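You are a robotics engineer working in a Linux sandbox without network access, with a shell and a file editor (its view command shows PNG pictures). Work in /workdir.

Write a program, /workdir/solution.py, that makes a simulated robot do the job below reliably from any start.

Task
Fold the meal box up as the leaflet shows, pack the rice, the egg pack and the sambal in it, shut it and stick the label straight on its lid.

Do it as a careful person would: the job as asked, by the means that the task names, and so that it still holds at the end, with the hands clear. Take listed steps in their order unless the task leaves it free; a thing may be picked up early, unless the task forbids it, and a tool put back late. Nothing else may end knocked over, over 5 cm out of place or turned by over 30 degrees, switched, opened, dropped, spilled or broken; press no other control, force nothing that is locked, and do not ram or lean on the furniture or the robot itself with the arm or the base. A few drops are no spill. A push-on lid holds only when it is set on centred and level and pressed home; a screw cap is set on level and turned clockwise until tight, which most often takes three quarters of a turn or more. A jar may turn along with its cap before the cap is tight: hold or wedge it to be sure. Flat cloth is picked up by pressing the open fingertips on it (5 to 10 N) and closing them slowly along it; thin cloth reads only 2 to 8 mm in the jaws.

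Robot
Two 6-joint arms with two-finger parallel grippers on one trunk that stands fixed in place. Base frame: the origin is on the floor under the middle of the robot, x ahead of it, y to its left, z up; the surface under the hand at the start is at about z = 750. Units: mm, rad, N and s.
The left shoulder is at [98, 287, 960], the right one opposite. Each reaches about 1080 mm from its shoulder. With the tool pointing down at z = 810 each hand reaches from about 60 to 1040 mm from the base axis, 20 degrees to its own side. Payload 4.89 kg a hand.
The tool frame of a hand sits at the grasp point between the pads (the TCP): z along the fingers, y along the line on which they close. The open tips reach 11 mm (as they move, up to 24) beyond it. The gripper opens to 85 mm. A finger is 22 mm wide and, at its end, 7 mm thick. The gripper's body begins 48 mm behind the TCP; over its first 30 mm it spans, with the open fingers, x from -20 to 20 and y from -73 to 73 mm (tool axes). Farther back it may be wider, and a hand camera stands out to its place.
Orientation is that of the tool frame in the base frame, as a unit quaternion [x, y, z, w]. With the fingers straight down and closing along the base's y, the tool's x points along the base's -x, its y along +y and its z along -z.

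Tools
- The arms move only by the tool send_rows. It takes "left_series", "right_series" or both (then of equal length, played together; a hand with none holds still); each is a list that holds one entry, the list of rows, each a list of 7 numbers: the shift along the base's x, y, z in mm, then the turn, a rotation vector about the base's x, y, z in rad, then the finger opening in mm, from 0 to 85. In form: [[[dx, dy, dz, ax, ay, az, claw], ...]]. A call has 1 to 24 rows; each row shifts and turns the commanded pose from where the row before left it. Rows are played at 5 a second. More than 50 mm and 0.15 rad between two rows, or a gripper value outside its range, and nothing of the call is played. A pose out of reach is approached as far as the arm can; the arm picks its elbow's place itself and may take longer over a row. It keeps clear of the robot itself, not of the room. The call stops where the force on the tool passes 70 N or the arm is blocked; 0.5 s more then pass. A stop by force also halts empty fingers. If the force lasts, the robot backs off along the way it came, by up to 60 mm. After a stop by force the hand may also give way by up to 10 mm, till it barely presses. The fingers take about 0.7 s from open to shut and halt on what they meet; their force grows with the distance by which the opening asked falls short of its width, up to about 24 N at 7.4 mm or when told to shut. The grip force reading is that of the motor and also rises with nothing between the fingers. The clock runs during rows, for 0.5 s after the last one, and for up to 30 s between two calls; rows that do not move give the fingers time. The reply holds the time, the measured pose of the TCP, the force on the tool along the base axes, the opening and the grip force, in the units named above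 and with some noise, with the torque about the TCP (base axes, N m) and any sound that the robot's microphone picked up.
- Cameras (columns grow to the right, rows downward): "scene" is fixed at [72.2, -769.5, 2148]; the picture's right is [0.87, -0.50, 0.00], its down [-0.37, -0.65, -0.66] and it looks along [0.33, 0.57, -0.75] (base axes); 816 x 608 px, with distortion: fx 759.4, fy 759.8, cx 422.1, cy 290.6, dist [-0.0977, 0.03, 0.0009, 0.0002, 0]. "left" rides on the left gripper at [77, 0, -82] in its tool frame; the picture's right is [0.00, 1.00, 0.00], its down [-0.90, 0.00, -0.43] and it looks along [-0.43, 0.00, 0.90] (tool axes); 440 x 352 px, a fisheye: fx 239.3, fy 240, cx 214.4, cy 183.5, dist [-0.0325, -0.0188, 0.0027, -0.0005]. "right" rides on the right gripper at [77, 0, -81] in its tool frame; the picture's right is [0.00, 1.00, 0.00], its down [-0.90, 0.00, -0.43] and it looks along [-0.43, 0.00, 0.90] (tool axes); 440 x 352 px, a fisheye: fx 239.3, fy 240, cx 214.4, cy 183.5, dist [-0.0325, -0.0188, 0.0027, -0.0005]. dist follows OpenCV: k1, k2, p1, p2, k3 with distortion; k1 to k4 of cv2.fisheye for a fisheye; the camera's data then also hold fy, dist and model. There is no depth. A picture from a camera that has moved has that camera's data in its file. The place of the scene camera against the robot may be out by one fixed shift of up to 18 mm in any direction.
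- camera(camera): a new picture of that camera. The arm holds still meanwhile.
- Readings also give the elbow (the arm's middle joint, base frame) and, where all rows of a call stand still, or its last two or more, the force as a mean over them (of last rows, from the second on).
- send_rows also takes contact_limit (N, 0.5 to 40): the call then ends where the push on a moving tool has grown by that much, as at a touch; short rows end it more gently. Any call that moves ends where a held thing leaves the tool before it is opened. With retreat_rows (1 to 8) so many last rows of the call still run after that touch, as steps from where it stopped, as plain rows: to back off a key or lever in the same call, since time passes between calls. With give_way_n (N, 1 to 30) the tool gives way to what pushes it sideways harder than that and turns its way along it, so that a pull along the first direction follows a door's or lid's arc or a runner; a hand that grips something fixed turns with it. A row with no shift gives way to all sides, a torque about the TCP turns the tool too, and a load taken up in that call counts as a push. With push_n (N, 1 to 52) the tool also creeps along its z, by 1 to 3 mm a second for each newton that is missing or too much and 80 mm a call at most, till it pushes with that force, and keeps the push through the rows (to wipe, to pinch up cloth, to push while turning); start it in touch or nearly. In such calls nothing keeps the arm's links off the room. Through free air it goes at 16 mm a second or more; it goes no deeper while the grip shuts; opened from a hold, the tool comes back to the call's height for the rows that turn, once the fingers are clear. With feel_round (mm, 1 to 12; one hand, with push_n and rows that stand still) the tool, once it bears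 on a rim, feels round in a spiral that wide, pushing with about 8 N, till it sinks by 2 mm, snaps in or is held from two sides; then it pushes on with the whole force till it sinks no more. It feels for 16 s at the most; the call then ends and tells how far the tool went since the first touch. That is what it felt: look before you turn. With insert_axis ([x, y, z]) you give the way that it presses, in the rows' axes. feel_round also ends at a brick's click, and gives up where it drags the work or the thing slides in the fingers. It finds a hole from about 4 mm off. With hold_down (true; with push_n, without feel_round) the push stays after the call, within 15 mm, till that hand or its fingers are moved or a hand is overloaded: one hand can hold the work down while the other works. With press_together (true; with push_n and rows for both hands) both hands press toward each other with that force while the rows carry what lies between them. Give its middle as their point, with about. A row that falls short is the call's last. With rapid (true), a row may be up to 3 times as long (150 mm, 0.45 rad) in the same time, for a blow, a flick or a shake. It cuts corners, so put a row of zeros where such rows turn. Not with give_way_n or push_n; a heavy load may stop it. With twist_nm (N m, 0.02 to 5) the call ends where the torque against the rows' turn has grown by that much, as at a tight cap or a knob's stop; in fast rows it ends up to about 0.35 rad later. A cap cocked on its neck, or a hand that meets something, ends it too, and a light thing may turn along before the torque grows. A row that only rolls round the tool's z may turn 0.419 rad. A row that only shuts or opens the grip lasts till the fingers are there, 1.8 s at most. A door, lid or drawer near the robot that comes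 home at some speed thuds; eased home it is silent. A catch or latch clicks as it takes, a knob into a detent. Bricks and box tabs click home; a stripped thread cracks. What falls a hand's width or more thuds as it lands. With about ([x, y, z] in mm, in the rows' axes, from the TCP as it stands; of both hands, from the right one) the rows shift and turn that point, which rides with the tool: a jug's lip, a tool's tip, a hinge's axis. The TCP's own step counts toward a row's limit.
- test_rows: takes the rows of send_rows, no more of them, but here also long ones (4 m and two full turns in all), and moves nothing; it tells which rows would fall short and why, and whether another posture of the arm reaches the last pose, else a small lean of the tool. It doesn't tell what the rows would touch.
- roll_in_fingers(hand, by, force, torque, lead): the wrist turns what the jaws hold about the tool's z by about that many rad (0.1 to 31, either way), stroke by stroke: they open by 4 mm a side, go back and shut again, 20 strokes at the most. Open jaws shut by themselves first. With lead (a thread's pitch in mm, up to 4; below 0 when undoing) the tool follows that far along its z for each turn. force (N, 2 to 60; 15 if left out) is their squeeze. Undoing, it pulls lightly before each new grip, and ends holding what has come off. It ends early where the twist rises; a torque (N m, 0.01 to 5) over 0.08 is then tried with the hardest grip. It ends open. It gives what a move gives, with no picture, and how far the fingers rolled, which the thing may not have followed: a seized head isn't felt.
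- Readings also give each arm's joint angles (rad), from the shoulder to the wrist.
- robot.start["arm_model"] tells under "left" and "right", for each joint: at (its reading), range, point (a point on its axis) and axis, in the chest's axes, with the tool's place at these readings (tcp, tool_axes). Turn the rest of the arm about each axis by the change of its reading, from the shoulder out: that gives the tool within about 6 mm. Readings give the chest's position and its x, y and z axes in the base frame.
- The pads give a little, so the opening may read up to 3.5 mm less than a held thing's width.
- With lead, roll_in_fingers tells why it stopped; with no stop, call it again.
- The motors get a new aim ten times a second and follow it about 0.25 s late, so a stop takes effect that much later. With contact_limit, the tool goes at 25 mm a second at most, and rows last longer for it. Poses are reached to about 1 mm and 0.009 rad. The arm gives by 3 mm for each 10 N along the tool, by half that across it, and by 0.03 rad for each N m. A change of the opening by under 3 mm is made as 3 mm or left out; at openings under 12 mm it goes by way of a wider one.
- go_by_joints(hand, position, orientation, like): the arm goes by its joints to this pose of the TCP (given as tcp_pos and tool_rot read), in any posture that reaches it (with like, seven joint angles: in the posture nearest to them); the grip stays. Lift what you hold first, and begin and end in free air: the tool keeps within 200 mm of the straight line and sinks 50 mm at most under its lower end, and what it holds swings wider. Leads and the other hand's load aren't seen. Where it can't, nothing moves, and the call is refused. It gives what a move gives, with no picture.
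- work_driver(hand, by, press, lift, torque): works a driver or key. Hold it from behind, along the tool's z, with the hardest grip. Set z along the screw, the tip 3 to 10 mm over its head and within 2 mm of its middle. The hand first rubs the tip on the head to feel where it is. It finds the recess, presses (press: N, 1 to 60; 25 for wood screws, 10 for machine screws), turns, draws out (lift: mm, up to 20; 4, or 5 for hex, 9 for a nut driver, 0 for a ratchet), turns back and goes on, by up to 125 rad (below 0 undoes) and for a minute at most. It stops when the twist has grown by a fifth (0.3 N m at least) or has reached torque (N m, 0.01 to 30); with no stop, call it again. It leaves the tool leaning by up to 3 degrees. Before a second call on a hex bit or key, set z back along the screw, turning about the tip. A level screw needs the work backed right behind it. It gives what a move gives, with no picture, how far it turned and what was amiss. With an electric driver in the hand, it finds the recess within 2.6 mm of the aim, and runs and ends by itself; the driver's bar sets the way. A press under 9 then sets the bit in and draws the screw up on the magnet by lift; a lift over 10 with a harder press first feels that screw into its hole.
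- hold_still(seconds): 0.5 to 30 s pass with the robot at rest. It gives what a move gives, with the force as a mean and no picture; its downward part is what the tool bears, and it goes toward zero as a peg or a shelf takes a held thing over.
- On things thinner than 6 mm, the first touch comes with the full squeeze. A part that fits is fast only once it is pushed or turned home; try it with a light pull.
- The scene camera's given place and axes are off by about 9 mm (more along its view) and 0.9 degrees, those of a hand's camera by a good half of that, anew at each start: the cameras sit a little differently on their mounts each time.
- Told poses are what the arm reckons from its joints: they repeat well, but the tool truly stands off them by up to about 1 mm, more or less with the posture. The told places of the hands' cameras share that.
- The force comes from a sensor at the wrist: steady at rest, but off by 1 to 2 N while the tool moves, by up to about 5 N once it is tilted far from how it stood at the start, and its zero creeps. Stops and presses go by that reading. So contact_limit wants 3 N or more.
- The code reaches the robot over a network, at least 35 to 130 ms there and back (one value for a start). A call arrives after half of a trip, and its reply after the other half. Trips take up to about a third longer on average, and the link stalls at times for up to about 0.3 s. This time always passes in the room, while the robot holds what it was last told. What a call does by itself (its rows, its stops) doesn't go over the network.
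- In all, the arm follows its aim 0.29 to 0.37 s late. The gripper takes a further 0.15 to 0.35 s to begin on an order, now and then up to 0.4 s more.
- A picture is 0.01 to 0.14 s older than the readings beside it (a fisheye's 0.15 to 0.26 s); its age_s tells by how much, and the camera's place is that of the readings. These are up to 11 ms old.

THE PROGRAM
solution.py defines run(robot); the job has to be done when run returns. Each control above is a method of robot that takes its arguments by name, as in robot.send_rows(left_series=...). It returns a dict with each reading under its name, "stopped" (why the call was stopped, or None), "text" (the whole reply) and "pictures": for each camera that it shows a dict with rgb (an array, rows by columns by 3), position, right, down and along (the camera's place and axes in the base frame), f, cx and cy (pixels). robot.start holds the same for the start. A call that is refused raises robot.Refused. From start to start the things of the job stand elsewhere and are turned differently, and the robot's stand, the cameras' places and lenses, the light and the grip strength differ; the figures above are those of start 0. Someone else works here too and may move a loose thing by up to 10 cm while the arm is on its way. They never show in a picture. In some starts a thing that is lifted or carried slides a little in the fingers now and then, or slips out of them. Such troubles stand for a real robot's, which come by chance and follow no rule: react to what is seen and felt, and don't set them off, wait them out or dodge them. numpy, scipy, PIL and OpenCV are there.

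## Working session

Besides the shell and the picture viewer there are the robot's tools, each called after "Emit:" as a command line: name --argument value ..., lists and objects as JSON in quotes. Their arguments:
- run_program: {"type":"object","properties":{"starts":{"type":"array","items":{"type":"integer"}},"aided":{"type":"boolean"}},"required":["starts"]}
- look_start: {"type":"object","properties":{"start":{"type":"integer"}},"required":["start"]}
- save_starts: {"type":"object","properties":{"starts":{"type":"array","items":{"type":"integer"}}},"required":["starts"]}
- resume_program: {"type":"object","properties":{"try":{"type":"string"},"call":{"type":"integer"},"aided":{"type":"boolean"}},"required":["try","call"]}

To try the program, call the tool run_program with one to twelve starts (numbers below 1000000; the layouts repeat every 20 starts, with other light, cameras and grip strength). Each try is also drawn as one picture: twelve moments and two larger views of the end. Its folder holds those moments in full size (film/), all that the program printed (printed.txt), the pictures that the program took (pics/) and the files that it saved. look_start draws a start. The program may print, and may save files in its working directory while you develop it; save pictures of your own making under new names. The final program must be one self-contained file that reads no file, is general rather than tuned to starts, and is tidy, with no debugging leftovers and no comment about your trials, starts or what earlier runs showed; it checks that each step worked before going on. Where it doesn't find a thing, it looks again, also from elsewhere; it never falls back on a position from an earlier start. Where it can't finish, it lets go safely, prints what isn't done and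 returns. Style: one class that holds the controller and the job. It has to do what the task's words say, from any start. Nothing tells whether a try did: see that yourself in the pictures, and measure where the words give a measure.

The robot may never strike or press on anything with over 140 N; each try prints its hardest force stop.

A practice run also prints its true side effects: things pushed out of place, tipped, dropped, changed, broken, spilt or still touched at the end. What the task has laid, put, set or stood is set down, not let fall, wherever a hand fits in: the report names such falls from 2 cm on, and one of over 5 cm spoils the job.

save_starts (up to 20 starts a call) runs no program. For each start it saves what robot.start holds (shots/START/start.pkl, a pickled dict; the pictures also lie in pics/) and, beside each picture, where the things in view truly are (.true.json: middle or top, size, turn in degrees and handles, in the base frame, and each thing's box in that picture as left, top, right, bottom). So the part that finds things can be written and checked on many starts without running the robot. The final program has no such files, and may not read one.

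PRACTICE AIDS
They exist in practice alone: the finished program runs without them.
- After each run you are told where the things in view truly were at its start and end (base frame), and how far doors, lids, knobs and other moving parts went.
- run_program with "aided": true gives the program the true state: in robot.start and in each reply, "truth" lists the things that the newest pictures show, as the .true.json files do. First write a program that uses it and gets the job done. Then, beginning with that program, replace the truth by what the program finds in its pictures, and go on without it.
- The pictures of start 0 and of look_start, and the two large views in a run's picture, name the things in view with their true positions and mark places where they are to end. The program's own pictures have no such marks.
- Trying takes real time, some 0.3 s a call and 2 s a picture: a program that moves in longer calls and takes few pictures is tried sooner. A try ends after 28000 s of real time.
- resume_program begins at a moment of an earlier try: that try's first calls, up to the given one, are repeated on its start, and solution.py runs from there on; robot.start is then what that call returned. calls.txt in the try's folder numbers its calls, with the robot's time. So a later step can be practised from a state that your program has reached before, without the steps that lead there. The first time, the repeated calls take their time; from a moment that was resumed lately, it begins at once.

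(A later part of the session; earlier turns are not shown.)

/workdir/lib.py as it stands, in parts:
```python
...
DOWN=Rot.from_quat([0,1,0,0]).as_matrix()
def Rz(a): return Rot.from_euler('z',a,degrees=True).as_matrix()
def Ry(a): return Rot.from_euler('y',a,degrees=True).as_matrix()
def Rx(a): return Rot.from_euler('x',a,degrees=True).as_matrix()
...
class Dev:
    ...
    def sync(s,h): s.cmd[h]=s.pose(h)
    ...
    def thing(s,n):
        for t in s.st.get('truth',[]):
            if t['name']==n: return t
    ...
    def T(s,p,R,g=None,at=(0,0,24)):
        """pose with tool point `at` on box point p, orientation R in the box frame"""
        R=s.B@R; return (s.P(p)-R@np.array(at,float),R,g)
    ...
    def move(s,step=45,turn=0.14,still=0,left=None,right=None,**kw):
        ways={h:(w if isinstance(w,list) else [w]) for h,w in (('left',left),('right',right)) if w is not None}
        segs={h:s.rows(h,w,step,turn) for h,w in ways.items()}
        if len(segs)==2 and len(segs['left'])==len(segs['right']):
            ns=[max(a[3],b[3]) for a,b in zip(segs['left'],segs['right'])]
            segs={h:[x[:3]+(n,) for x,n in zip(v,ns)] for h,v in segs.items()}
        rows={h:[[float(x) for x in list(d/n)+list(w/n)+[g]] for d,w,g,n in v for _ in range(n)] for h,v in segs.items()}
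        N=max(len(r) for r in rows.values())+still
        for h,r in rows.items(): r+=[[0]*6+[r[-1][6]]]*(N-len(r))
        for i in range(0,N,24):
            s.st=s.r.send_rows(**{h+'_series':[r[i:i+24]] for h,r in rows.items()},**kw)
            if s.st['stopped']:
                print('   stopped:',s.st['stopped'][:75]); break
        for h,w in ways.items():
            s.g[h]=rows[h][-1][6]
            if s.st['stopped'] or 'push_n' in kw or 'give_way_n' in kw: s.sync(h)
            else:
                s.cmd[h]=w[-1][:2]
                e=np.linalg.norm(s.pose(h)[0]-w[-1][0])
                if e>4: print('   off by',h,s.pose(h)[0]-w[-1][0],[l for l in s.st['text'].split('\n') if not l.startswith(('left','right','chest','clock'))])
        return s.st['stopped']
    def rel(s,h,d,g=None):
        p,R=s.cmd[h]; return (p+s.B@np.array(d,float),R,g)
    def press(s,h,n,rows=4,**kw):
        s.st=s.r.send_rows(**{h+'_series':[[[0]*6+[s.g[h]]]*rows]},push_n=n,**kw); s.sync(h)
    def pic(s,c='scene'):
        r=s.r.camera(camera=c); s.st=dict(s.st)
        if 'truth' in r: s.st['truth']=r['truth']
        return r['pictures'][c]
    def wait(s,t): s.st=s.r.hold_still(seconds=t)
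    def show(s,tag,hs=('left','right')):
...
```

View /workdir/v/a.png

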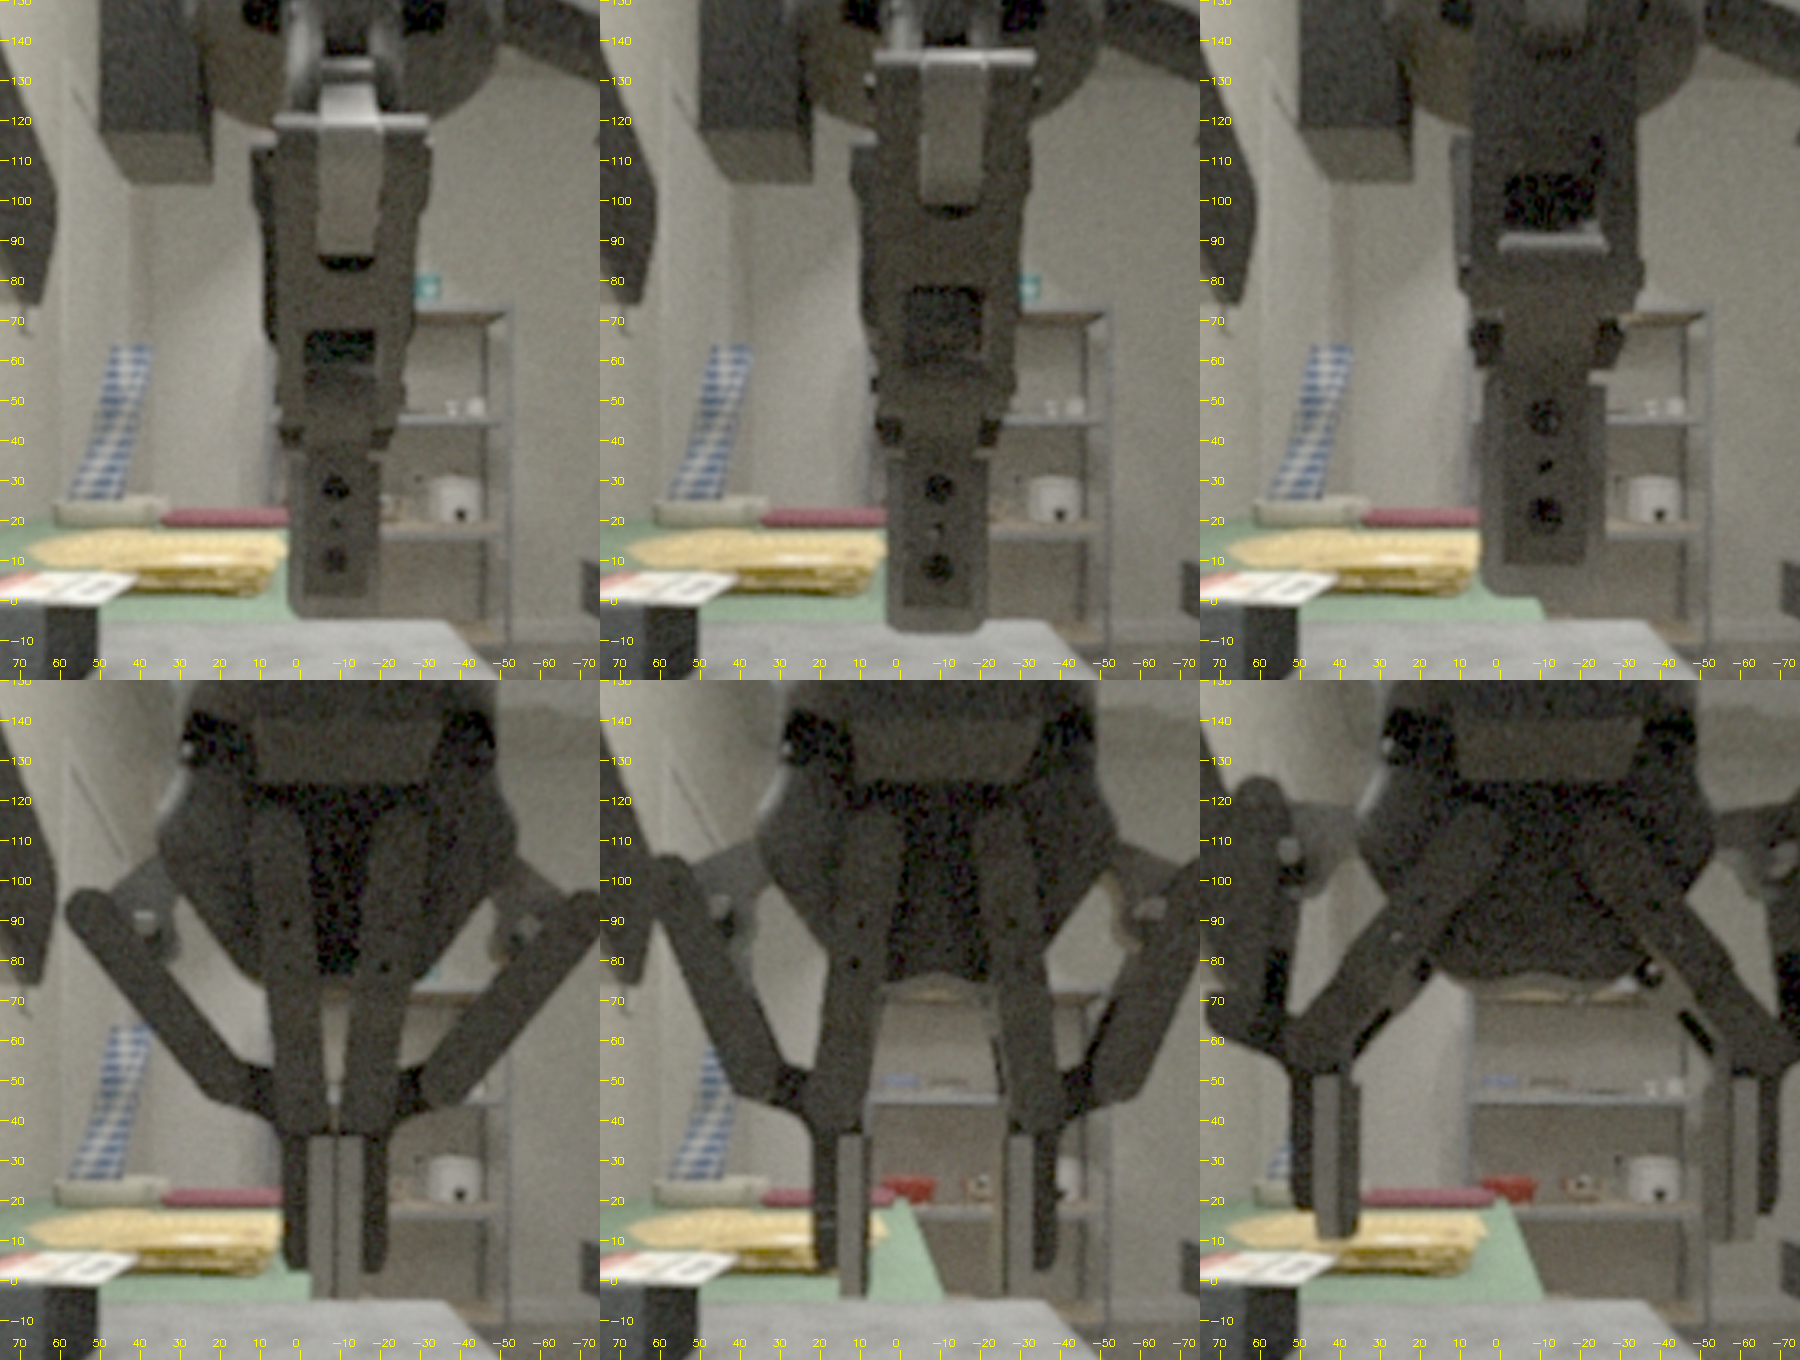

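```bash
cd /workdir; cat runs/005_start0/calls.txt | tail -3; cat > solution.py <<'E'
import sys; sys.path.insert(0,'/workdir')
from lib import *
def run(robot):
    d=Dev(robot); H=('right',)
    R=Rz(90)@DOWN
    for p in ([-100,-60],[-160,-60],[-143,-60]):
        d.move(right=d.T(p+[10],R,0))
        d.move(right=d.T(p+[-5],R),contact_limit=3,step=1); 
        d.press('right',4,rows=8); d.show('p4',H)
        d.press('right',14,rows=8); d.show('p14',H)
        d.move(right=d.T(p+[10],R,0))
    d.move(right=d.T([-143,-60,-5],R),contact_limit=3,step=1); d.press('right',2,rows=8); d.show('p2',H)
    for i in range(10):
        d.move(right=d.rel('right',[1,0,0]),still=1); d.show('in',H)
E
```

```text
16 33.0 s send_rows
17 34.7 s send_rows
18 36.2 s send_rows
```

Emit:
resume_program --try "005_start0" --call 18 --aided true

```text
start 0: the program ran to its end; ended at 82 s after 27 calls; force stops 0; side effects: meal is still touched; meal front is still touched; picture: runs/006_start0/film.png
truly, at the start (base frame, mm): meal box middle [505.0, 119.0, 751.0], turned -92.0 degrees; rice middle [712.0, 333.0, 768.0], turned 15.0 degrees; meal box inside top [509.0, 119.0, 753.0], turned -92.0 degrees; egg pack middle [690.0, 415.0, 768.0], turned 15.0 degrees; sambal middle [670.0, 493.0, 767.0], turned 15.0 degrees; label middle [673.0, -202.0, 825.0], turned -94.0 degrees; meal box right back ear middle [596.0, -6.0, 751.0], turned to 0.0 degrees (shut 90.0, open 0.0); meal box right outer wall middle [500.0, -16.0, 751.0], turned to -0.0 degrees (shut 90.0, open 0.0); meal box right wall top middle [499.0, -56.0, 751.0], turned to 0.0 degrees (shut 90.0, open 0.0); meal box right inner wall middle [498.0, -95.0, 751.0], turned to 0.0 degrees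 (shut 90.0, open 0.0); meal board middle [689.0, 420.0, 765.0], turned 15.0 degrees; meal box right lid wing middle [693.0, -2.0, 751.0], turned to 0.0 degrees (shut 90.0, open 0.0); meal box left inner wall middle [512.0, 333.0, 751.0], turned to 0.0 degrees (shut 90.0, open 0.0); meal box back wall middle [602.0, 116.0, 751.0], turned to -0.0 degrees (shut 90.0, open 0.0); meal box right front ear middle [405.0, 0.0, 751.0], turned to -0.0 degrees (shut 90.0, open 0.0); meal box left wall top middle [511.0, 294.0, 751.0], turned to 0.0 degrees (shut 90.0, open 0.0)
truly, at the end (base frame, mm): meal box middle [507.0, 117.0, 751.0], turned -91.0 degrees; rice middle [712.0, 333.0, 768.0], turned 15.0 degrees; meal box inside top [511.0, 117.0, 753.0], turned -91.0 degrees; egg pack middle [690.0, 415.0, 768.0], turned 15.0 degrees; sambal middle [670.0, 493.0, 767.0], turned 15.0 degrees; label middle [673.0, -202.0, 825.0], turned -94.0 degrees; meal box front wall middle [410.0, 119.0, 751.0], turned to 0.0 degrees (shut 90.0, open 0.0); meal box left outer wall middle [510.0, 252.0, 751.0], turned to 0.0 degrees (shut 90.0, open 0.0); meal box right front ear middle [408.0, -3.0, 752.0], turned to 0.0 degrees (shut 90.0, open 0.0); meal box left back ear middle [606.0, 237.0, 752.0], turned to 0.0 degrees (shut 90.0, open 0.0); meal box back wall middle [604.0, 115.0, 751.0], turned to 0.0 degrees (shut 90.0, open 0.0); meal box left wall top middle [511.0, 292.0, 752.0], turned to -0.0 degrees (shut 90.0, open 0.0); meal box left front ear middle [414.0, 241.0, 752.0], turned to 0.0 degrees (shut 90.0, open 0.0); meal box left inner wall middle [512.0, 331.0, 752.0], turned to -0.0 degrees (shut 90.0, open 0.0); meal box right outer wall middle [504.0, -18.0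, 752.0], turned to 0.0 degrees (shut 90.0, open 0.0); meal box left lid wing middle [702.0, 227.0, 752.0], turned to 0.0 degrees (shut 90.0, open 0.0)
truly, parts that move: meal box right back ear turns from 90 (shut) to 0 (open) degrees: 0 at the start, 0 to 0 on the way, 0 at the end; meal box right outer wall turns from 90 (shut) to 0 (open) degrees: -0 at the start, -0 to 0.1 on the way, 0 at the end; meal box right wall top turns from 90 (shut) to 0 (open) degrees: 0 at the start, 0 to 0 on the way, -0 at the end; meal box right inner wall turns from 90 (shut) to 0 (open) degrees: 0 at the start, 0 to 0 on the way, 0 at the end; meal box right lid wing turns from 90 (shut) to 0 (open) degrees: 0 at the start, 0 to 0 on the way, 0 at the end; meal box left inner wall turns from 90 (shut) to 0 (open) degrees: 0 at the start, 0 to 0 on the way, -0 at the end; meal box back wall turns from 90 (shut) to 0 (open) degrees: -0 at the start, -0 to -0 on the way, 0 at the end; meal box right front ear turns from 90 (shut) to 0 (open) degrees: -0 at the start, -0 to -0 on the way, 0 at the end
   stopped: stopped in row 11 (right hand): the force on the tool changed by as much as
p4 #4 t=44.4 | r [-99.7 -59.4   2.6] F[0.4 0.1 2.5] w0.0 |  box[0. 0. 1.] yaw0 tilt0 
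p14 #5 t=46.7 | r [-99.7 -59.4   2.4] F[-1.8 -2.5 12.7] w0.0 |  box[0. 0. 1.] yaw0 tilt0 
   off by right [-0.5 -0.2 -5.1] []
   off by right [-0.  -0.4 -5.1] []
   stopped: stopped in row 14 (right hand): the force on the tool changed by as much as
p4 #9 t=54.4 | r [-160.2  -60.5   -5.9] F[0.4 0.2 2.9] w0.0 |  box[0. 0. 1.] yaw0 tilt0 
p14 #10 t=56.7 | r [-160.3  -60.4   -6. ] F[-1.8 -2.5 13.3] w0.0 |  box[0. 0. 1.] yaw0 tilt0 
   off by right [-0.1  0.4 -5.2] []
   off by right [ 0.1 -0.1 -4.7] []
   stopped: stopped in row 7 (right hand): the force on the tool changed by as much as 
p4 #14 t=62.9 | r [-142.6  -60.    -0.1] F[-1.7  0.7  2.9] w0.0 |  box[1. 0. 1.] yaw0 tilt0 
p14 #15 t=65.2 | r [-142.5  -60.    -0.1] F[-2.  -1.9 12.7] w0.0 |  box[1. 0. 1.] yaw0 tilt0 
   off by right [ 0.1 -0.  -5.6] []
   stopped: stopped in row 7 (right hand): the force on the tool changed by as much as 
p2 #18 t=70.5 | r [-143.4  -59.8   -0.2] F[-1.1  1.   2.5] w0.0 |  box[1. 0. 1.] yaw0 tilt0 
in #19 t=71.6 | r [-143.1  -59.9   -0.2] F[-1.4  1.9  2.8] w0.0 |  box[1. 0. 1.] yaw0 tilt0 
in #20 t=72.8 | r [-141.6  -60.3   -0.3] F[-2.   0.4  2.8] w0.0 |  box[1. 0. 1.] yaw0 tilt0 
in #21 t=73.9 | r [-140.6  -59.6    0. ] F[-2.  -0.6  3. ] w0.0 |  box[1. 0. 1.] yaw0 tilt0 
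in #22 t=75.0 | r [-139.7  -59.5   -0.2] F[-2.1 -0.1  3. ] w0.0 |  box[1. 0. 1.] yaw0 tilt0 
in #23 t=76.1 | r [-138.8  -59.7   -0.1] F[-1.6  1.1  2.9] w0.0 |  box[1. 0. 1.] yaw0 tilt0 
in #24 t=77.3 | r [-138.5  -59.7   -0.1] F[-3.6 -0.5  3.5] w0.0 |  box[1. 0. 1.] yaw0 tilt0 
in #25 t=78.4 | r [-138.2  -60.    -0.1] F[-5.6  0.3  3.8] w0.0 |  box[1. 0. 1.] yaw0 tilt0 
in #26 t=79.5 | r [-138.   -60.    -0.1] F[-6.9 -1.2  4.8] w0.0 |  box[1. 0. 1.] yaw0 tilt0 
in #27 t=80.6 | r [-136.7  -59.9    0.1] F[-6.7 -1.4  4.2] w0.0 |  box[2.  0.1 1. ] yaw0 tilt0 
in #28 t=81.8 | r [-136.   -60.2    0.1] F[-8.4 -1.7  4.7] w0.0 |  box[2.  0.1 1. ] yaw1 tilt0
```

```bash
cd /workdir; cat runs/006_start0/calls.txt | tail -6; cat > solution.py <<'E'
import sys; sys.path.insert(0,'/workdir')
from lib import *
def run(robot):
    d=Dev(robot); H=('right',)
    d.show('start',H)
    last=0
    for a in (1,2,3,4,6,9,13,20,30,45,60,75,90):
        t=np.radians(a)
        d.move(right=d.rel('right',[73*(np.cos(last)-np.cos(t)),0,73*(np.sin(t)-np.sin(last))]),step=3,still=1); last=t; d.show(f'arc {a}',H)
    d.pic('scene')
    d.move(right=d.rel('right',[-60,0,30]),still=2); d.show('away',H)
    d.wait(10); d.show('later',H)
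E
```

```text
40 76.1 s send_rows
41 77.3 s send_rows
42 78.4 s send_rows
43 79.5 s send_rows
44 80.6 s send_rows
45 81.8 s send_rows
```

Emit:
resume_program --try "006_start0" --call 43 --aided true

```text
start 0: the program ran to its end; ended at 113 s after 16 calls; force stops 0; side effects: meal is still touched; picture: runs/007_start0/film.png
truly, at the start (base frame, mm): meal box middle [505.0, 119.0, 751.0], turned -92.0 degrees; rice middle [712.0, 333.0, 768.0], turned 15.0 degrees; meal box inside top [509.0, 119.0, 753.0], turned -92.0 degrees; egg pack middle [690.0, 415.0, 768.0], turned 15.0 degrees; sambal middle [670.0, 493.0, 767.0], turned 15.0 degrees; label middle [673.0, -202.0, 825.0], turned -94.0 degrees; meal box right back ear middle [596.0, -6.0, 751.0], turned to 0.0 degrees (shut 90.0, open 0.0); meal box right outer wall middle [500.0, -16.0, 751.0], turned to -0.0 degrees (shut 90.0, open 0.0); meal box right wall top middle [499.0, -56.0, 751.0], turned to 0.0 degrees (shut 90.0, open 0.0); meal box right inner wall middle [498.0, -95.0, 751.0], turned to 0.0 degrees (shut 90.0, open 0.0); meal board middle [689.0, 420.0, 765.0], turned 15.0 degrees; meal box right lid wing middle [693.0, -2.0, 751.0], turned to 0.0 degrees (shut 90.0, open 0.0); meal box left inner wall middle [512.0, 333.0, 751.0], turned to 0.0 degrees (shut 90.0, open 0.0); meal box back wall middle [602.0, 116.0, 751.0], turned to -0.0 degrees (shut 90.0, open 0.0); meal box right front ear middle [405.0, 0.0, 751.0], turned to -0.0 degrees (shut 90.0, open 0.0); meal box left wall top middle [511.0, 294.0, 751.0], turned to 0.0 degrees (shut 90.0, open 0.0)
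truly, at the end (base frame, mm): meal box middle [507.0, 116.0, 751.0], turned -91.0 degrees; rice middle [712.0, 333.0, 768.0], turned 15.0 degrees; meal box inside top [511.0, 116.0, 753.0], turned -91.0 degrees; egg pack middle [690.0, 415.0, 768.0], turned 15.0 degrees; sambal middle [670.0, 493.0, 767.0], turned 15.0 degrees; label middle [673.0, -202.0, 825.0], turned -94.0 degrees; meal box left outer wall middle [510.0, 251.0, 751.0], turned to 0.0 degrees (shut 90.0, open 0.0); meal box left back ear middle [605.0, 236.0, 752.0], turned to 0.0 degrees (shut 90.0, open 0.0); meal box back wall middle [604.0, 114.0, 751.0], turned to 0.0 degrees (shut 90.0, open 0.0); meal box left wall top middle [511.0, 291.0, 752.0], turned to -0.0 degrees (shut 90.0, open 0.0); meal box left front ear middle [414.0, 241.0, 752.0], turned to 0.0 degrees (shut 90.0, open 0.0); meal box front wall middle [410.0, 119.0, 752.0], turned to 0.3 degrees (shut 90.0, open 0.0); meal box right front ear middle [408.0, -3.0, 752.0], turned to -0.0 degrees (shut 90.0, open 0.0); meal box left inner wall middle [512.0, 331.0, 752.0], turned to -0.0 degrees (shut 90.0, open 0.0); meal box left lid wing middle [702.0, 226.0, 751.0], turned to 0.0 degrees (shut 90.0, open 0.0); meal box lid middle [699.0, 112.0, 752.0], turned to -0.0 degrees (shut 90.0, open 0.0)
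truly, parts that move: meal box right back ear turns from 90 (shut) to 0 (open) degrees: 0 at the start, 0 to 0 on the way, 0 at the end; meal box right outer wall turns from 90 (shut) to 0 (open) degrees: -0 at the start, -0 to 0.1 on the way, 0 at the end; meal box right wall top turns from 90 (shut) to 0 (open) degrees: 0 at the start, 0 to 0 on the way, -0 at the end; meal box right inner wall turns from 90 (shut) to 0 (open) degrees: 0 at the start, 0 to 0 on the way, 0 at the end; meal box right lid wing turns from 90 (shut) to 0 (open) degrees: 0 at the start, 0 to 0 on the way, 0 at the end; meal box left inner wall turns from 90 (shut) to 0 (open) degrees: 0 at the start, 0 to 0 on the way, -0 at the end; meal box back wall turns from 90 (shut) to 0 (open) degrees: -0 at the start, -0 to -0 on the way, 0 at the end; meal box right front ear turns from 90 (shut) to 0 (open) degrees: -0 at the start, -0 to -0 on the way, -0 at the end
start #1 t=79.5 | r [-139.1  -60.     0. ] F[-6.9 -1.2  4.8] w0.0 |  box[0. 0. 1.] yaw0 tilt0 
arc 1 #2 t=80.6 | r [-138.3  -60.5    0.4] F[-3.7 -0.5 -0.2] w0.0 |  box[0. 0. 1.] yaw0 tilt0 
arc 2 #3 t=81.8 | r [-138.2  -60.1    1.6] F[-4.5 -2.3 -0.9] w0.0 | F=1 box[0. 0. 1.] yaw0 tilt0 
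arc 3 #4 t=82.9 | r [-137.5  -60.6    2.7] F[-3.9 -0.3 -0.6] w0.0 | F=2 box[1. 0. 1.] yaw1 tilt0 
arc 4 #5 t=84.0 | r [-137.4  -60.7    4.1] F[-3.3 -0.6 -1. ] w0.0 | F=3 box[1. 0. 1.] yaw1 tilt0 
arc 6 #6 t=85.2 | r [-137.2  -60.2    6. ] F[-3.2 -0.2 -1.3] w0.0 | F=4 box[1. 0. 1.] yaw1 tilt0 
arc 9 #7 t=86.5 | r [-135.9  -59.6   10.3] F[-0.2  0.3 -0.3] w0.0 |  box[1. 0. 1.] yaw1 tilt0 
arc 13 #8 t=87.8 | r [-134.7  -59.7   16.1] F[-0.2  0.3 -0.3] w0.0 |  box[1. 0. 1.] yaw1 tilt0 
arc 20 #9 t=89.3 | r [-132.2  -59.9   24.2] F[ 0.2  0.4 -0.6] w0.0 |  box[1. 0. 1.] yaw1 tilt0 
arc 30 #10 t=91.3 | r [-126.9  -59.6   36.1] F[ 0.1  0.2 -0.2] w0.0 |  box[1. 0. 1.] yaw1 tilt0 
arc 45 #11 t=93.6 | r [-114.7  -59.7   51.7] F[-0.2  0.5 -0.4] w0.0 |  box[1. 0. 1.] yaw1 tilt0 
arc 60 #12 t=96.0 | r [-99.2 -59.4  63.2] F[-0.   0.5 -0.6] w0.0 |  box[1. 0. 1.] yaw1 tilt0 
arc 75 #13 t=98.3 | r [-82.1 -60.3  69.5] F[-0.3  0.3  0. ] w0.0 |  box[1. 0. 1.] yaw1 tilt0 
arc 90 #14 t=100.6 | r [-62.4 -60.1  73.1] F[-0.4  0.4 -0.2] w0.0 |  box[1. 0. 1.] yaw1 tilt0 
away #16 t=102.2 | r [-122.9  -60.   103.1] F[ 0.3  0.5 -0.1] w0.0 |  box[1. 0. 1.] yaw1 tilt0 
later #17 t=112.8 | r [-122.8  -60.1  103. ] F[ 0.6  0.4 -0.2] w0.0 |  box[1. 0. 1.] yaw1 tilt0
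```

```bash
cd /workdir; python3 - <<'E'
s=open('lib.py').read()
s=s.replace("""    def pic(s""","""    def free(s,h,d):
        s.move(**{h:s.rel(h,d)},still=2); s.sync(h)
    def land(s,h,p,R,n,g=0,at=(0,0,24),**kw):
        s.move(**{h:s.T([p[0],p[1],p[2]+7],R,g,at)})
        s.move(**{h:s.T([p[0],p[1],p[2]-8],R,g,at)},contact_limit=3,step=1.5)
        s.press(h,n,rows=6,**kw)
    def pic(s""")
s=s.replace("""print('   stopped:',s.st['stopped'][:75]); break""","""
                if 'contact_limit' not in kw: print('   stopped:',s.st['stopped'])
                break""").replace("""if s.st['stopped']:
                
""","""if s.st['stopped']:
""").replace("if e>4:","if e>8:")
open('lib.py','w').write(s)
E
cat > solution.py <<'E'
import sys; sys.path.insert(0,'/workdir')
from lib import *
def run(robot):
    d=Dev(robot); H=('right',)
    RL=Rx(-35)@DOWN; R=Rz(90)@DOWN
    d.move(left=d.T([35,-10,60],RL,0),right=d.T([-144,-25,100],R,0),still=2)
    d.land('left',[35,-10,5],RL,30,hold_down=True); d.show('hold')
    d.pic('right')
    d.land('right',[-144,-25,0],R,2); d.show('land')
    d.move(right=d.rel('right',[12,0,0]),contact_limit=9,step=1); d.show('in')
    d.wait(0.5); d.show('in')
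    last=0
    for a in (2,4,6,9,13,20,30,45):
        t=np.radians(a)
        d.move(right=d.rel('right',[74*(np.cos(last)-np.cos(t)),0,73*(np.sin(t)-np.sin(last))]),step=3,still=2); last=t; d.show(f'arc {a}',H)
    for i in range(8):
        d.move(right=d.rel('right',[-5,0,0]),still=2); d.show('away',H)
    d.wait(10); d.show('later',H)
E
```

```text
(no output)
```

Emit:
run_program --starts '[0]' --aided true

```text
start 0: the program ran to its end; ended at 53 s after 27 calls; force stops 0; side effects: meal is still touched; picture: runs/008_start0/film.png
truly, at the start (base frame, mm): meal box middle [505.0, 119.0, 751.0], turned -92.0 degrees; rice middle [712.0, 333.0, 768.0], turned 15.0 degrees; meal box inside top [509.0, 119.0, 753.0], turned -92.0 degrees; egg pack middle [690.0, 415.0, 768.0], turned 15.0 degrees; sambal middle [670.0, 493.0, 767.0], turned 15.0 degrees; label middle [673.0, -202.0, 825.0], turned -94.0 degrees; meal box right back ear middle [596.0, -6.0, 751.0], turned to 0.0 degrees (shut 90.0, open 0.0); meal box right outer wall middle [500.0, -16.0, 751.0], turned to -0.0 degrees (shut 90.0, open 0.0); meal box right wall top middle [499.0, -56.0, 751.0], turned to 0.0 degrees (shut 90.0, open 0.0); meal box right inner wall middle [498.0, -95.0, 751.0], turned to 0.0 degrees (shut 90.0, open 0.0); meal board middle [689.0, 420.0, 765.0], turned 15.0 degrees; meal box right lid wing middle [693.0, -2.0, 751.0], turned to 0.0 degrees (shut 90.0, open 0.0); meal box left inner wall middle [512.0, 333.0, 751.0], turned to 0.0 degrees (shut 90.0, open 0.0); meal box back wall middle [602.0, 116.0, 751.0], turned to -0.0 degrees (shut 90.0, open 0.0); meal box right front ear middle [405.0, 0.0, 751.0], turned to -0.0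 degrees (shut 90.0, open 0.0); meal box left wall top middle [511.0, 294.0, 751.0], turned to 0.0 degrees (shut 90.0, open 0.0)
truly, at the end (base frame, mm): meal box middle [506.0, 114.0, 751.0], turned -92.0 degrees; rice middle [712.0, 333.0, 768.0], turned 15.0 degrees; meal box inside top [510.0, 113.0, 753.0], turned -92.0 degrees; egg pack middle [690.0, 415.0, 768.0], turned 15.0 degrees; sambal middle [670.0, 493.0, 767.0], turned 15.0 degrees; label middle [673.0, -202.0, 825.0], turned -94.0 degrees; meal box back wall middle [604.0, 110.0, 751.0], turned to 0.0 degrees (shut 90.0, open 0.0); meal box front wall middle [410.0, 117.0, 752.0], turned to 0.4 degrees (shut 90.0, open 0.0); meal box left back ear middle [606.0, 232.0, 752.0], turned to 0.0 degrees (shut 90.0, open 0.0); meal box left outer wall middle [511.0, 249.0, 752.0], turned to 0.0 degrees (shut 90.0, open 0.0); meal box right back ear middle [598.0, -12.0, 751.0], turned to 0.0 degrees (shut 90.0, open 0.0); meal box right front ear middle [407.0, -5.0, 752.0], turned to -0.0 degrees (shut 90.0, open 0.0); meal box right outer wall middle [502.0, -21.0, 751.0], turned to 0.0 degrees (shut 90.0, open 0.0); meal box lid middle [699.0, 107.0, 751.0], turned to -0.0 degrees (shut 90.0, open 0.0); meal box left front ear middle [415.0, 239.0, 752.0], turned to -0.0 degrees (shut 90.0, open 0.0); meal box left wall top middle [512.0, 288.0, 752.0], turned to -0.0 degrees (shut 90.0, open 0.0)
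truly, parts that move: meal box right back ear turns from 90 (shut) to 0 (open) degrees: 0 at the start, 0 to 0 on the way, 0 at the end; meal box right outer wall turns from 90 (shut) to 0 (open) degrees: -0 at the start, -0 to -0 on the way, 0 at the end; meal box right wall top turns from 90 (shut) to 0 (open) degrees: 0 at the start, 0 to 0 on the way, 0 at the end; meal box right inner wall turns from 90 (shut) to 0 (open) degrees: 0 at the start, 0 to 0 on the way, 0 at the end; meal box right lid wing turns from 90 (shut) to 0 (open) degrees: 0 at the start, 0 to 0 on the way, 0 at the end; meal box left inner wall turns from 90 (shut) to 0 (open) degrees: 0 at the start, 0 to 0 on the way, 0 at the end; meal box back wall turns from 90 (shut) to 0 (open) degrees: -0 at the start, -0 to -0 on the way, 0 at the end; meal box right front ear turns from 90 (shut) to 0 (open) degrees: -0 at the start, -0 to -0 on the way, -0 at the end
hold #5 t=8.4 | l [ 36.3 -14.5   3.8] F[-4.1 10.6 28.8] w0.0 | r [-144.8  -24.9  100.4] F[ 0.2  0.4 -0.2] w0.0 |  box[ 1.1 -4.   1. ] yaw0 tilt0 
land #9 t=13.8 | l [ 36.4 -14.9   3.8] F[-3.3  9.3 28.5] w0.0 | r [-145.   -25.    -0.1] F[-0.6  1.   2.5] w0.0 |  box[ 1.1 -4.   1. ] yaw0 tilt0 
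in #10 t=16.9 | l [ 36.8 -15.2   4. ] F[-2.1  8.2 28.4] w0.0 | r [-137.5  -24.9   -0.2] F[-0.9  0.3  3.3] w0.0 |  box[ 1.2 -5.   1. ] yaw0 tilt0 
in #11 t=17.9 | l [ 36.8 -15.3   4. ] F[-1.3  9.3 30.7] w0.0 | r [-137.4  -24.9   -0.2] F[-4.  -0.3  3.6] w0.0 |  box[ 1.2 -5.   1. ] yaw0 tilt0 
arc 2 #12 t=19.2 | r [-137.4  -25.     0.1] F[-2.9  0.1 -0.3] w0.0 |  box[ 1.2 -5.   1. ] yaw0 tilt0 
arc 4 #13 t=20.6 | r [-137.3  -25.     2.5] F[-2.4  0.3 -1.3] w0.0 | F=2 box[ 1.2 -5.   1. ] yaw0 tilt0 
arc 6 #14 t=21.9 | r [-137.   -25.2    4.9] F[-2.6  0.2 -1.2] w0.0 | F=4 box[ 1.2 -5.   1. ] yaw0 tilt0 
arc 9 #15 t=23.4 | r [-136.1  -24.6   10. ] F[ 0.2  0.4 -0.3] w0.0 |  box[ 1.2 -5.   1. ] yaw0 tilt0 
arc 13 #16 t=25.0 | r [-135.   -24.4   15.2] F[-0.   0.1 -0.5] w0.0 |  box[ 1.2 -5.   1. ] yaw0 tilt0 
arc 20 #17 t=26.7 | r [-132.   -24.2   23.8] F[-0.2  0.2 -0.3] w0.0 |  box[ 1.2 -5.   1. ] yaw0 tilt0 
arc 30 #18 t=28.8 | r [-126.9  -24.4   35.3] F[ 0.6  0.2 -0.1] w0.0 |  box[ 1.2 -5.   1. ] yaw0 tilt0 
arc 45 #19 t=31.3 | r [-115.1  -24.4   50.1] F[0.1 0.6 0. ] w0.0 |  box[ 1.2 -5.   1. ] yaw0 tilt0 
away #20 t=32.7 | r [-119.9  -24.3   50.5] F[-0.   0.5 -0.1] w0.0 |  box[ 1.2 -5.   1. ] yaw0 tilt0 
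away #21 t=34.0 | r [-125.1  -24.3   50.5] F[ 0.6  0.6 -0.2] w0.0 |  box[ 1.2 -5.   1. ] yaw0 tilt0 
away #22 t=35.3 | r [-129.9  -24.2   50.7] F[ 0.6  0.1 -0.6] w0.0 |  box[ 1.2 -5.   1. ] yaw0 tilt0 
away #23 t=36.6 | r [-135.5  -24.5   50.5] F[ 0.3  0.7 -0.1] w0.0 |  box[ 1.2 -5.   1. ] yaw0 tilt0 
away #24 t=38.0 | r [-140.3  -24.5   50.5] F[0.6 0.4 0.1] w0.0 |  box[ 1.2 -5.   1. ] yaw0 tilt0 
away #25 t=39.3 | r [-145.2  -24.    50.8] F[ 0.1  0.3 -0.5] w0.0 |  box[ 1.2 -5.   1. ] yaw0 tilt0 
away #26 t=40.6 | r [-150.   -24.2   51.1] F[0.3 0.2 0. ] w0.0 |  box[ 1.2 -5.   1. ] yaw0 tilt0 
away #27 t=42.0 | r [-155.  -24.   50.] F[0.2 0.5 0.4] w0.0 |  box[ 1.2 -5.   1. ] yaw0 tilt0 
later #28 t=52.5 | r [-155.   -24.1   50. ] F[ 0.  -0.1 -0.1] w0.0 |  box[ 1.2 -5.   1. ] yaw0 tilt0
```

```bash
cd /workdir; cat > solution.py <<'E'
import sys; sys.path.insert(0,'/workdir')
from lib import *
def run(robot):
    d=Dev(robot); H=('right',)
    ax=[float(x) for x in d.B@[1,0,0]]
    try:
        d.press('right',10,rows=8,insert_axis=ax); d.show('push')
        kw=dict(push_n=10,insert_axis=ax)
    except robot.Refused as e:
        print(e); kw={}
        for i in range(8):
            d.move(right=d.rel('right',[1,0,0]),still=1); d.show('in')
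            if (d.B.T@np.array(d.st['right_force']))[0]<-10: break
    last=0
    for a in (2,4,6,9,13,20,30,45):
        t=np.radians(a)
        d.move(right=d.rel('right',[74*(np.cos(last)-np.cos(t)),0,73*(np.sin(t)-np.sin(last))]),step=3,still=2,**kw); last=t; d.show(f'arc {a}',H)
    for i in range(6):
        d.move(right=d.rel('right',[-5,0,0]),still=2); d.show('away',H)
    d.wait(10); d.show('later',H)
E
```

```text
(no output)
```

Emit:
resume_program --try "008_start0" --call 10 --aided true

```text
start 0: the program ran to its end; ended at 52 s after 16 calls; force stops 0; side effects: meal is still touched; picture: runs/009_start0/film.png
truly, at the start (base frame, mm): meal box middle [505.0, 119.0, 751.0], turned -92.0 degrees; rice middle [712.0, 333.0, 768.0], turned 15.0 degrees; meal box inside top [509.0, 119.0, 753.0], turned -92.0 degrees; egg pack middle [690.0, 415.0, 768.0], turned 15.0 degrees; sambal middle [670.0, 493.0, 767.0], turned 15.0 degrees; label middle [673.0, -202.0, 825.0], turned -94.0 degrees; meal box right back ear middle [596.0, -6.0, 751.0], turned to 0.0 degrees (shut 90.0, open 0.0); meal box right outer wall middle [500.0, -16.0, 751.0], turned to -0.0 degrees (shut 90.0, open 0.0); meal box right wall top middle [499.0, -56.0, 751.0], turned to 0.0 degrees (shut 90.0, open 0.0); meal box right inner wall middle [498.0, -95.0, 751.0], turned to 0.0 degrees (shut 90.0, open 0.0); meal board middle [689.0, 420.0, 765.0], turned 15.0 degrees; meal box right lid wing middle [693.0, -2.0, 751.0], turned to 0.0 degrees (shut 90.0, open 0.0); meal box left inner wall middle [512.0, 333.0, 751.0], turned to 0.0 degrees (shut 90.0, open 0.0); meal box back wall middle [602.0, 116.0, 751.0], turned to -0.0 degrees (shut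 90.0, open 0.0); meal box right front ear middle [405.0, 0.0, 751.0], turned to -0.0 degrees (shut 90.0, open 0.0); meal box left wall top middle [511.0, 294.0, 751.0], turned to 0.0 degrees (shut 90.0, open 0.0)
truly, at the end (base frame, mm): meal box middle [507.0, 113.0, 751.0], turned -92.0 degrees; rice middle [712.0, 333.0, 768.0], turned 15.0 degrees; meal box inside top [511.0, 113.0, 753.0], turned -92.0 degrees; egg pack middle [690.0, 415.0, 768.0], turned 15.0 degrees; sambal middle [670.0, 493.0, 767.0], turned 15.0 degrees; label middle [673.0, -202.0, 825.0], turned -94.0 degrees; meal box back wall middle [604.0, 110.0, 751.0], turned to 0.0 degrees (shut 90.0, open 0.0); meal box front wall middle [410.0, 116.0, 755.0], turned to 5.4 degrees (shut 90.0, open 0.0); meal box right front ear middle [408.0, -6.0, 755.0], turned to -0.0 degrees (shut 90.0, open 0.0); meal box left back ear middle [607.0, 232.0, 752.0], turned to 0.0 degrees (shut 90.0, open 0.0); meal box left outer wall middle [511.0, 248.0, 752.0], turned to 0.0 degrees (shut 90.0, open 0.0); meal box right back ear middle [599.0, -12.0, 751.0], turned to 0.0 degrees (shut 90.0, open 0.0); meal box right outer wall middle [503.0, -22.0, 751.0], turned to 0.0 degrees (shut 90.0, open 0.0); meal box left front ear middle [415.0, 238.0, 755.0], turned to -0.0 degrees (shut 90.0, open 0.0); meal box lid middle [699.0, 107.0, 751.0], turned to -0.0 degrees (shut 90.0, open 0.0); meal box left wall top middle [513.0, 288.0, 752.0], turned to -0.0 degrees (shut 90.0, open 0.0)
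truly, parts that move: meal box right back ear turns from 90 (shut) to 0 (open) degrees: 0 at the start, 0 to 0 on the way, 0 at the end; meal box right outer wall turns from 90 (shut) to 0 (open) degrees: -0 at the start, -0 to -0 on the way, 0 at the end; meal box right wall top turns from 90 (shut) to 0 (open) degrees: 0 at the start, 0 to 0 on the way, 0 at the end; meal box right inner wall turns from 90 (shut) to 0 (open) degrees: 0 at the start, 0 to 0 on the way, 0 at the end; meal box right lid wing turns from 90 (shut) to 0 (open) degrees: 0 at the start, 0 to 0 on the way, 0 at the end; meal box left inner wall turns from 90 (shut) to 0 (open) degrees: 0 at the start, 0 to 0 on the way, 0 at the end; meal box back wall turns from 90 (shut) to 0 (open) degrees: -0 at the start, -0 to -0 on the way, 0 at the end; meal box right front ear turns from 90 (shut) to 0 (open) degrees: -0 at the start, -0 to -0 on the way, -0 at the end
push #2 t=20.3 | l [ 35.7 -10.3   4. ] F[-1.1  9.  30.4] w0.0 | r [-138.1  -20.    -0.1] F[-9.1 -0.1  5.1] w0.0 |  box[0. 0. 1.] yaw0 tilt0 
arc 2 #3 t=21.6 | r [-137.7  -20.5    0. ] F[-8.2  0.8  0.5] w0.0 |  box[1. 0. 1.] yaw0 tilt0 
arc 4 #4 t=22.9 | r [-137.5  -20.2    2.3] F[-9.1 -1.5 -0.5] w0.0 | F=2 box[1. 0. 1.] yaw0 tilt0 
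arc 6 #5 t=24.2 | r [-137.4  -20.4    4.7] F[-9.5 -1.8 -0.5] w0.0 | F=4 box[1. 0. 1.] yaw0 tilt0 
arc 9 #6 t=25.8 | r [-136.8  -20.4    8.4] F[-9.3 -1.7 -1.1] w0.0 | F=7 box[1. 0. 1.] yaw0 tilt0 
arc 13 #7 t=27.3 | r [-135.8  -20.7   13.2] F[-9.4 -1.  -1.3] w0.0 | F=10 box[1. 0. 1.] yaw0 tilt0 
arc 20 #8 t=29.0 | r [-133.9  -20.6   21.8] F[-7.8 -1.8 -1.5] w0.0 | F=17 box[1. 0. 1.] yaw0 tilt0 
arc 30 #9 t=31.2 | r [-126.3  -19.3   34.8] F[ 0.2  0.5 -0.5] w0.0 | F=5 box[1. 0. 1.] yaw0 tilt0 
arc 45 #10 t=33.7 | r [-88.8 -19.5  50.5] F[-0.   0.3  0.3] w0.0 | F=5 box[1. 0. 1.] yaw0 tilt0 
away #11 t=35.0 | r [-93.6 -19.6  50.5] F[ 0.4  0.4 -0.4] w0.0 | F=5 box[1. 0. 1.] yaw0 tilt0 
away #12 t=36.4 | r [-98.5 -19.6  50.8] F[0.3 0.1 0.3] w0.0 | F=5 box[1. 0. 1.] yaw0 tilt0 
away #13 t=37.7 | r [-103.5  -19.4   50.8] F[ 0.2  0.5 -0.1] w0.0 | F=5 box[1. 0. 1.] yaw0 tilt0 
away #14 t=39.0 | r [-108.3  -19.2   50.2] F[-0.1  0.6 -0.4] w0.0 | F=5 box[1. 0. 1.] yaw0 tilt0 
away #15 t=40.4 | r [-113.4  -19.2   50.5] F[0.5 0.5 0.1] w0.0 | F=5 box[1. 0. 1.] yaw0 tilt0 
away #16 t=41.7 | r [-118.4  -19.2   50.4] F[-0.   0.6  0.1] w0.0 | F=5 box[ 1. -1.  1.] yaw0 tilt0 
later #17 t=52.2 | r [-118.4  -19.2   50.4] F[0.7 0.7 0. ] w0.0 | F=5 box[ 1. -1.  1.] yaw0 tilt0
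```

```bash
cd /workdir; cat > solution.py <<'E'
import sys; sys.path.insert(0,'/workdir')
from lib import *
def run(robot):
    d=Dev(robot); H=('right',)
    ax=[float(x) for x in d.B@[1,0,0]]
    d.press('right',16,rows=8,insert_axis=ax); d.show('push')
    kw=dict(push_n=16,insert_axis=ax)
    for z in (4,4,4,4,4,4):
        d.move(right=d.rel('right',[0,0,z]),step=2,still=1,**kw); d.show(f'arc',H)
    R=d.cmd['right'][1]
    def F(): return d.thing('meal box front wall')['now']
    for i in range(4):
        d.move(right=d.rel('right',[-4,0,0]),still=1); d.show('away',H)
    d.move(right=d.rel('right',[-20,0,10]),still=2); d.sync('right'); d.show('away',H)
    R=Ry(-35)@Rz(90)@DOWN
    def at(a,r=58): 
        t=np.radians(a); return d.T([-60.5-r*np.cos(t)-1.3*np.sin(t),-25,1.3+r*np.sin(t)-1.3*np.cos(t)],R,0,at=(0,-7,24))
    print(R)
    d.move(right=d.T([-150,-25,12],R,0,at=(0,-7,24)))
    d.move(right=d.T([-125,-25,12],R,0,at=(0,-7,24)),step=5); d.show('under',H)
    last=15
    for top in (45,70,90,105,120,135):
        d.move(right=[at(a) for a in np.arange(last,top+1,5)],still=2); d.show(f'top {top}',H)
        d.move(right=[at(a) for a in np.arange(top,max(top-46,14),-5)],still=2); d.show(f'back',H)
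        last=max(top-45,15)
    d.wait(20); d.show('later',H)
E
```

```text
(no output)
```

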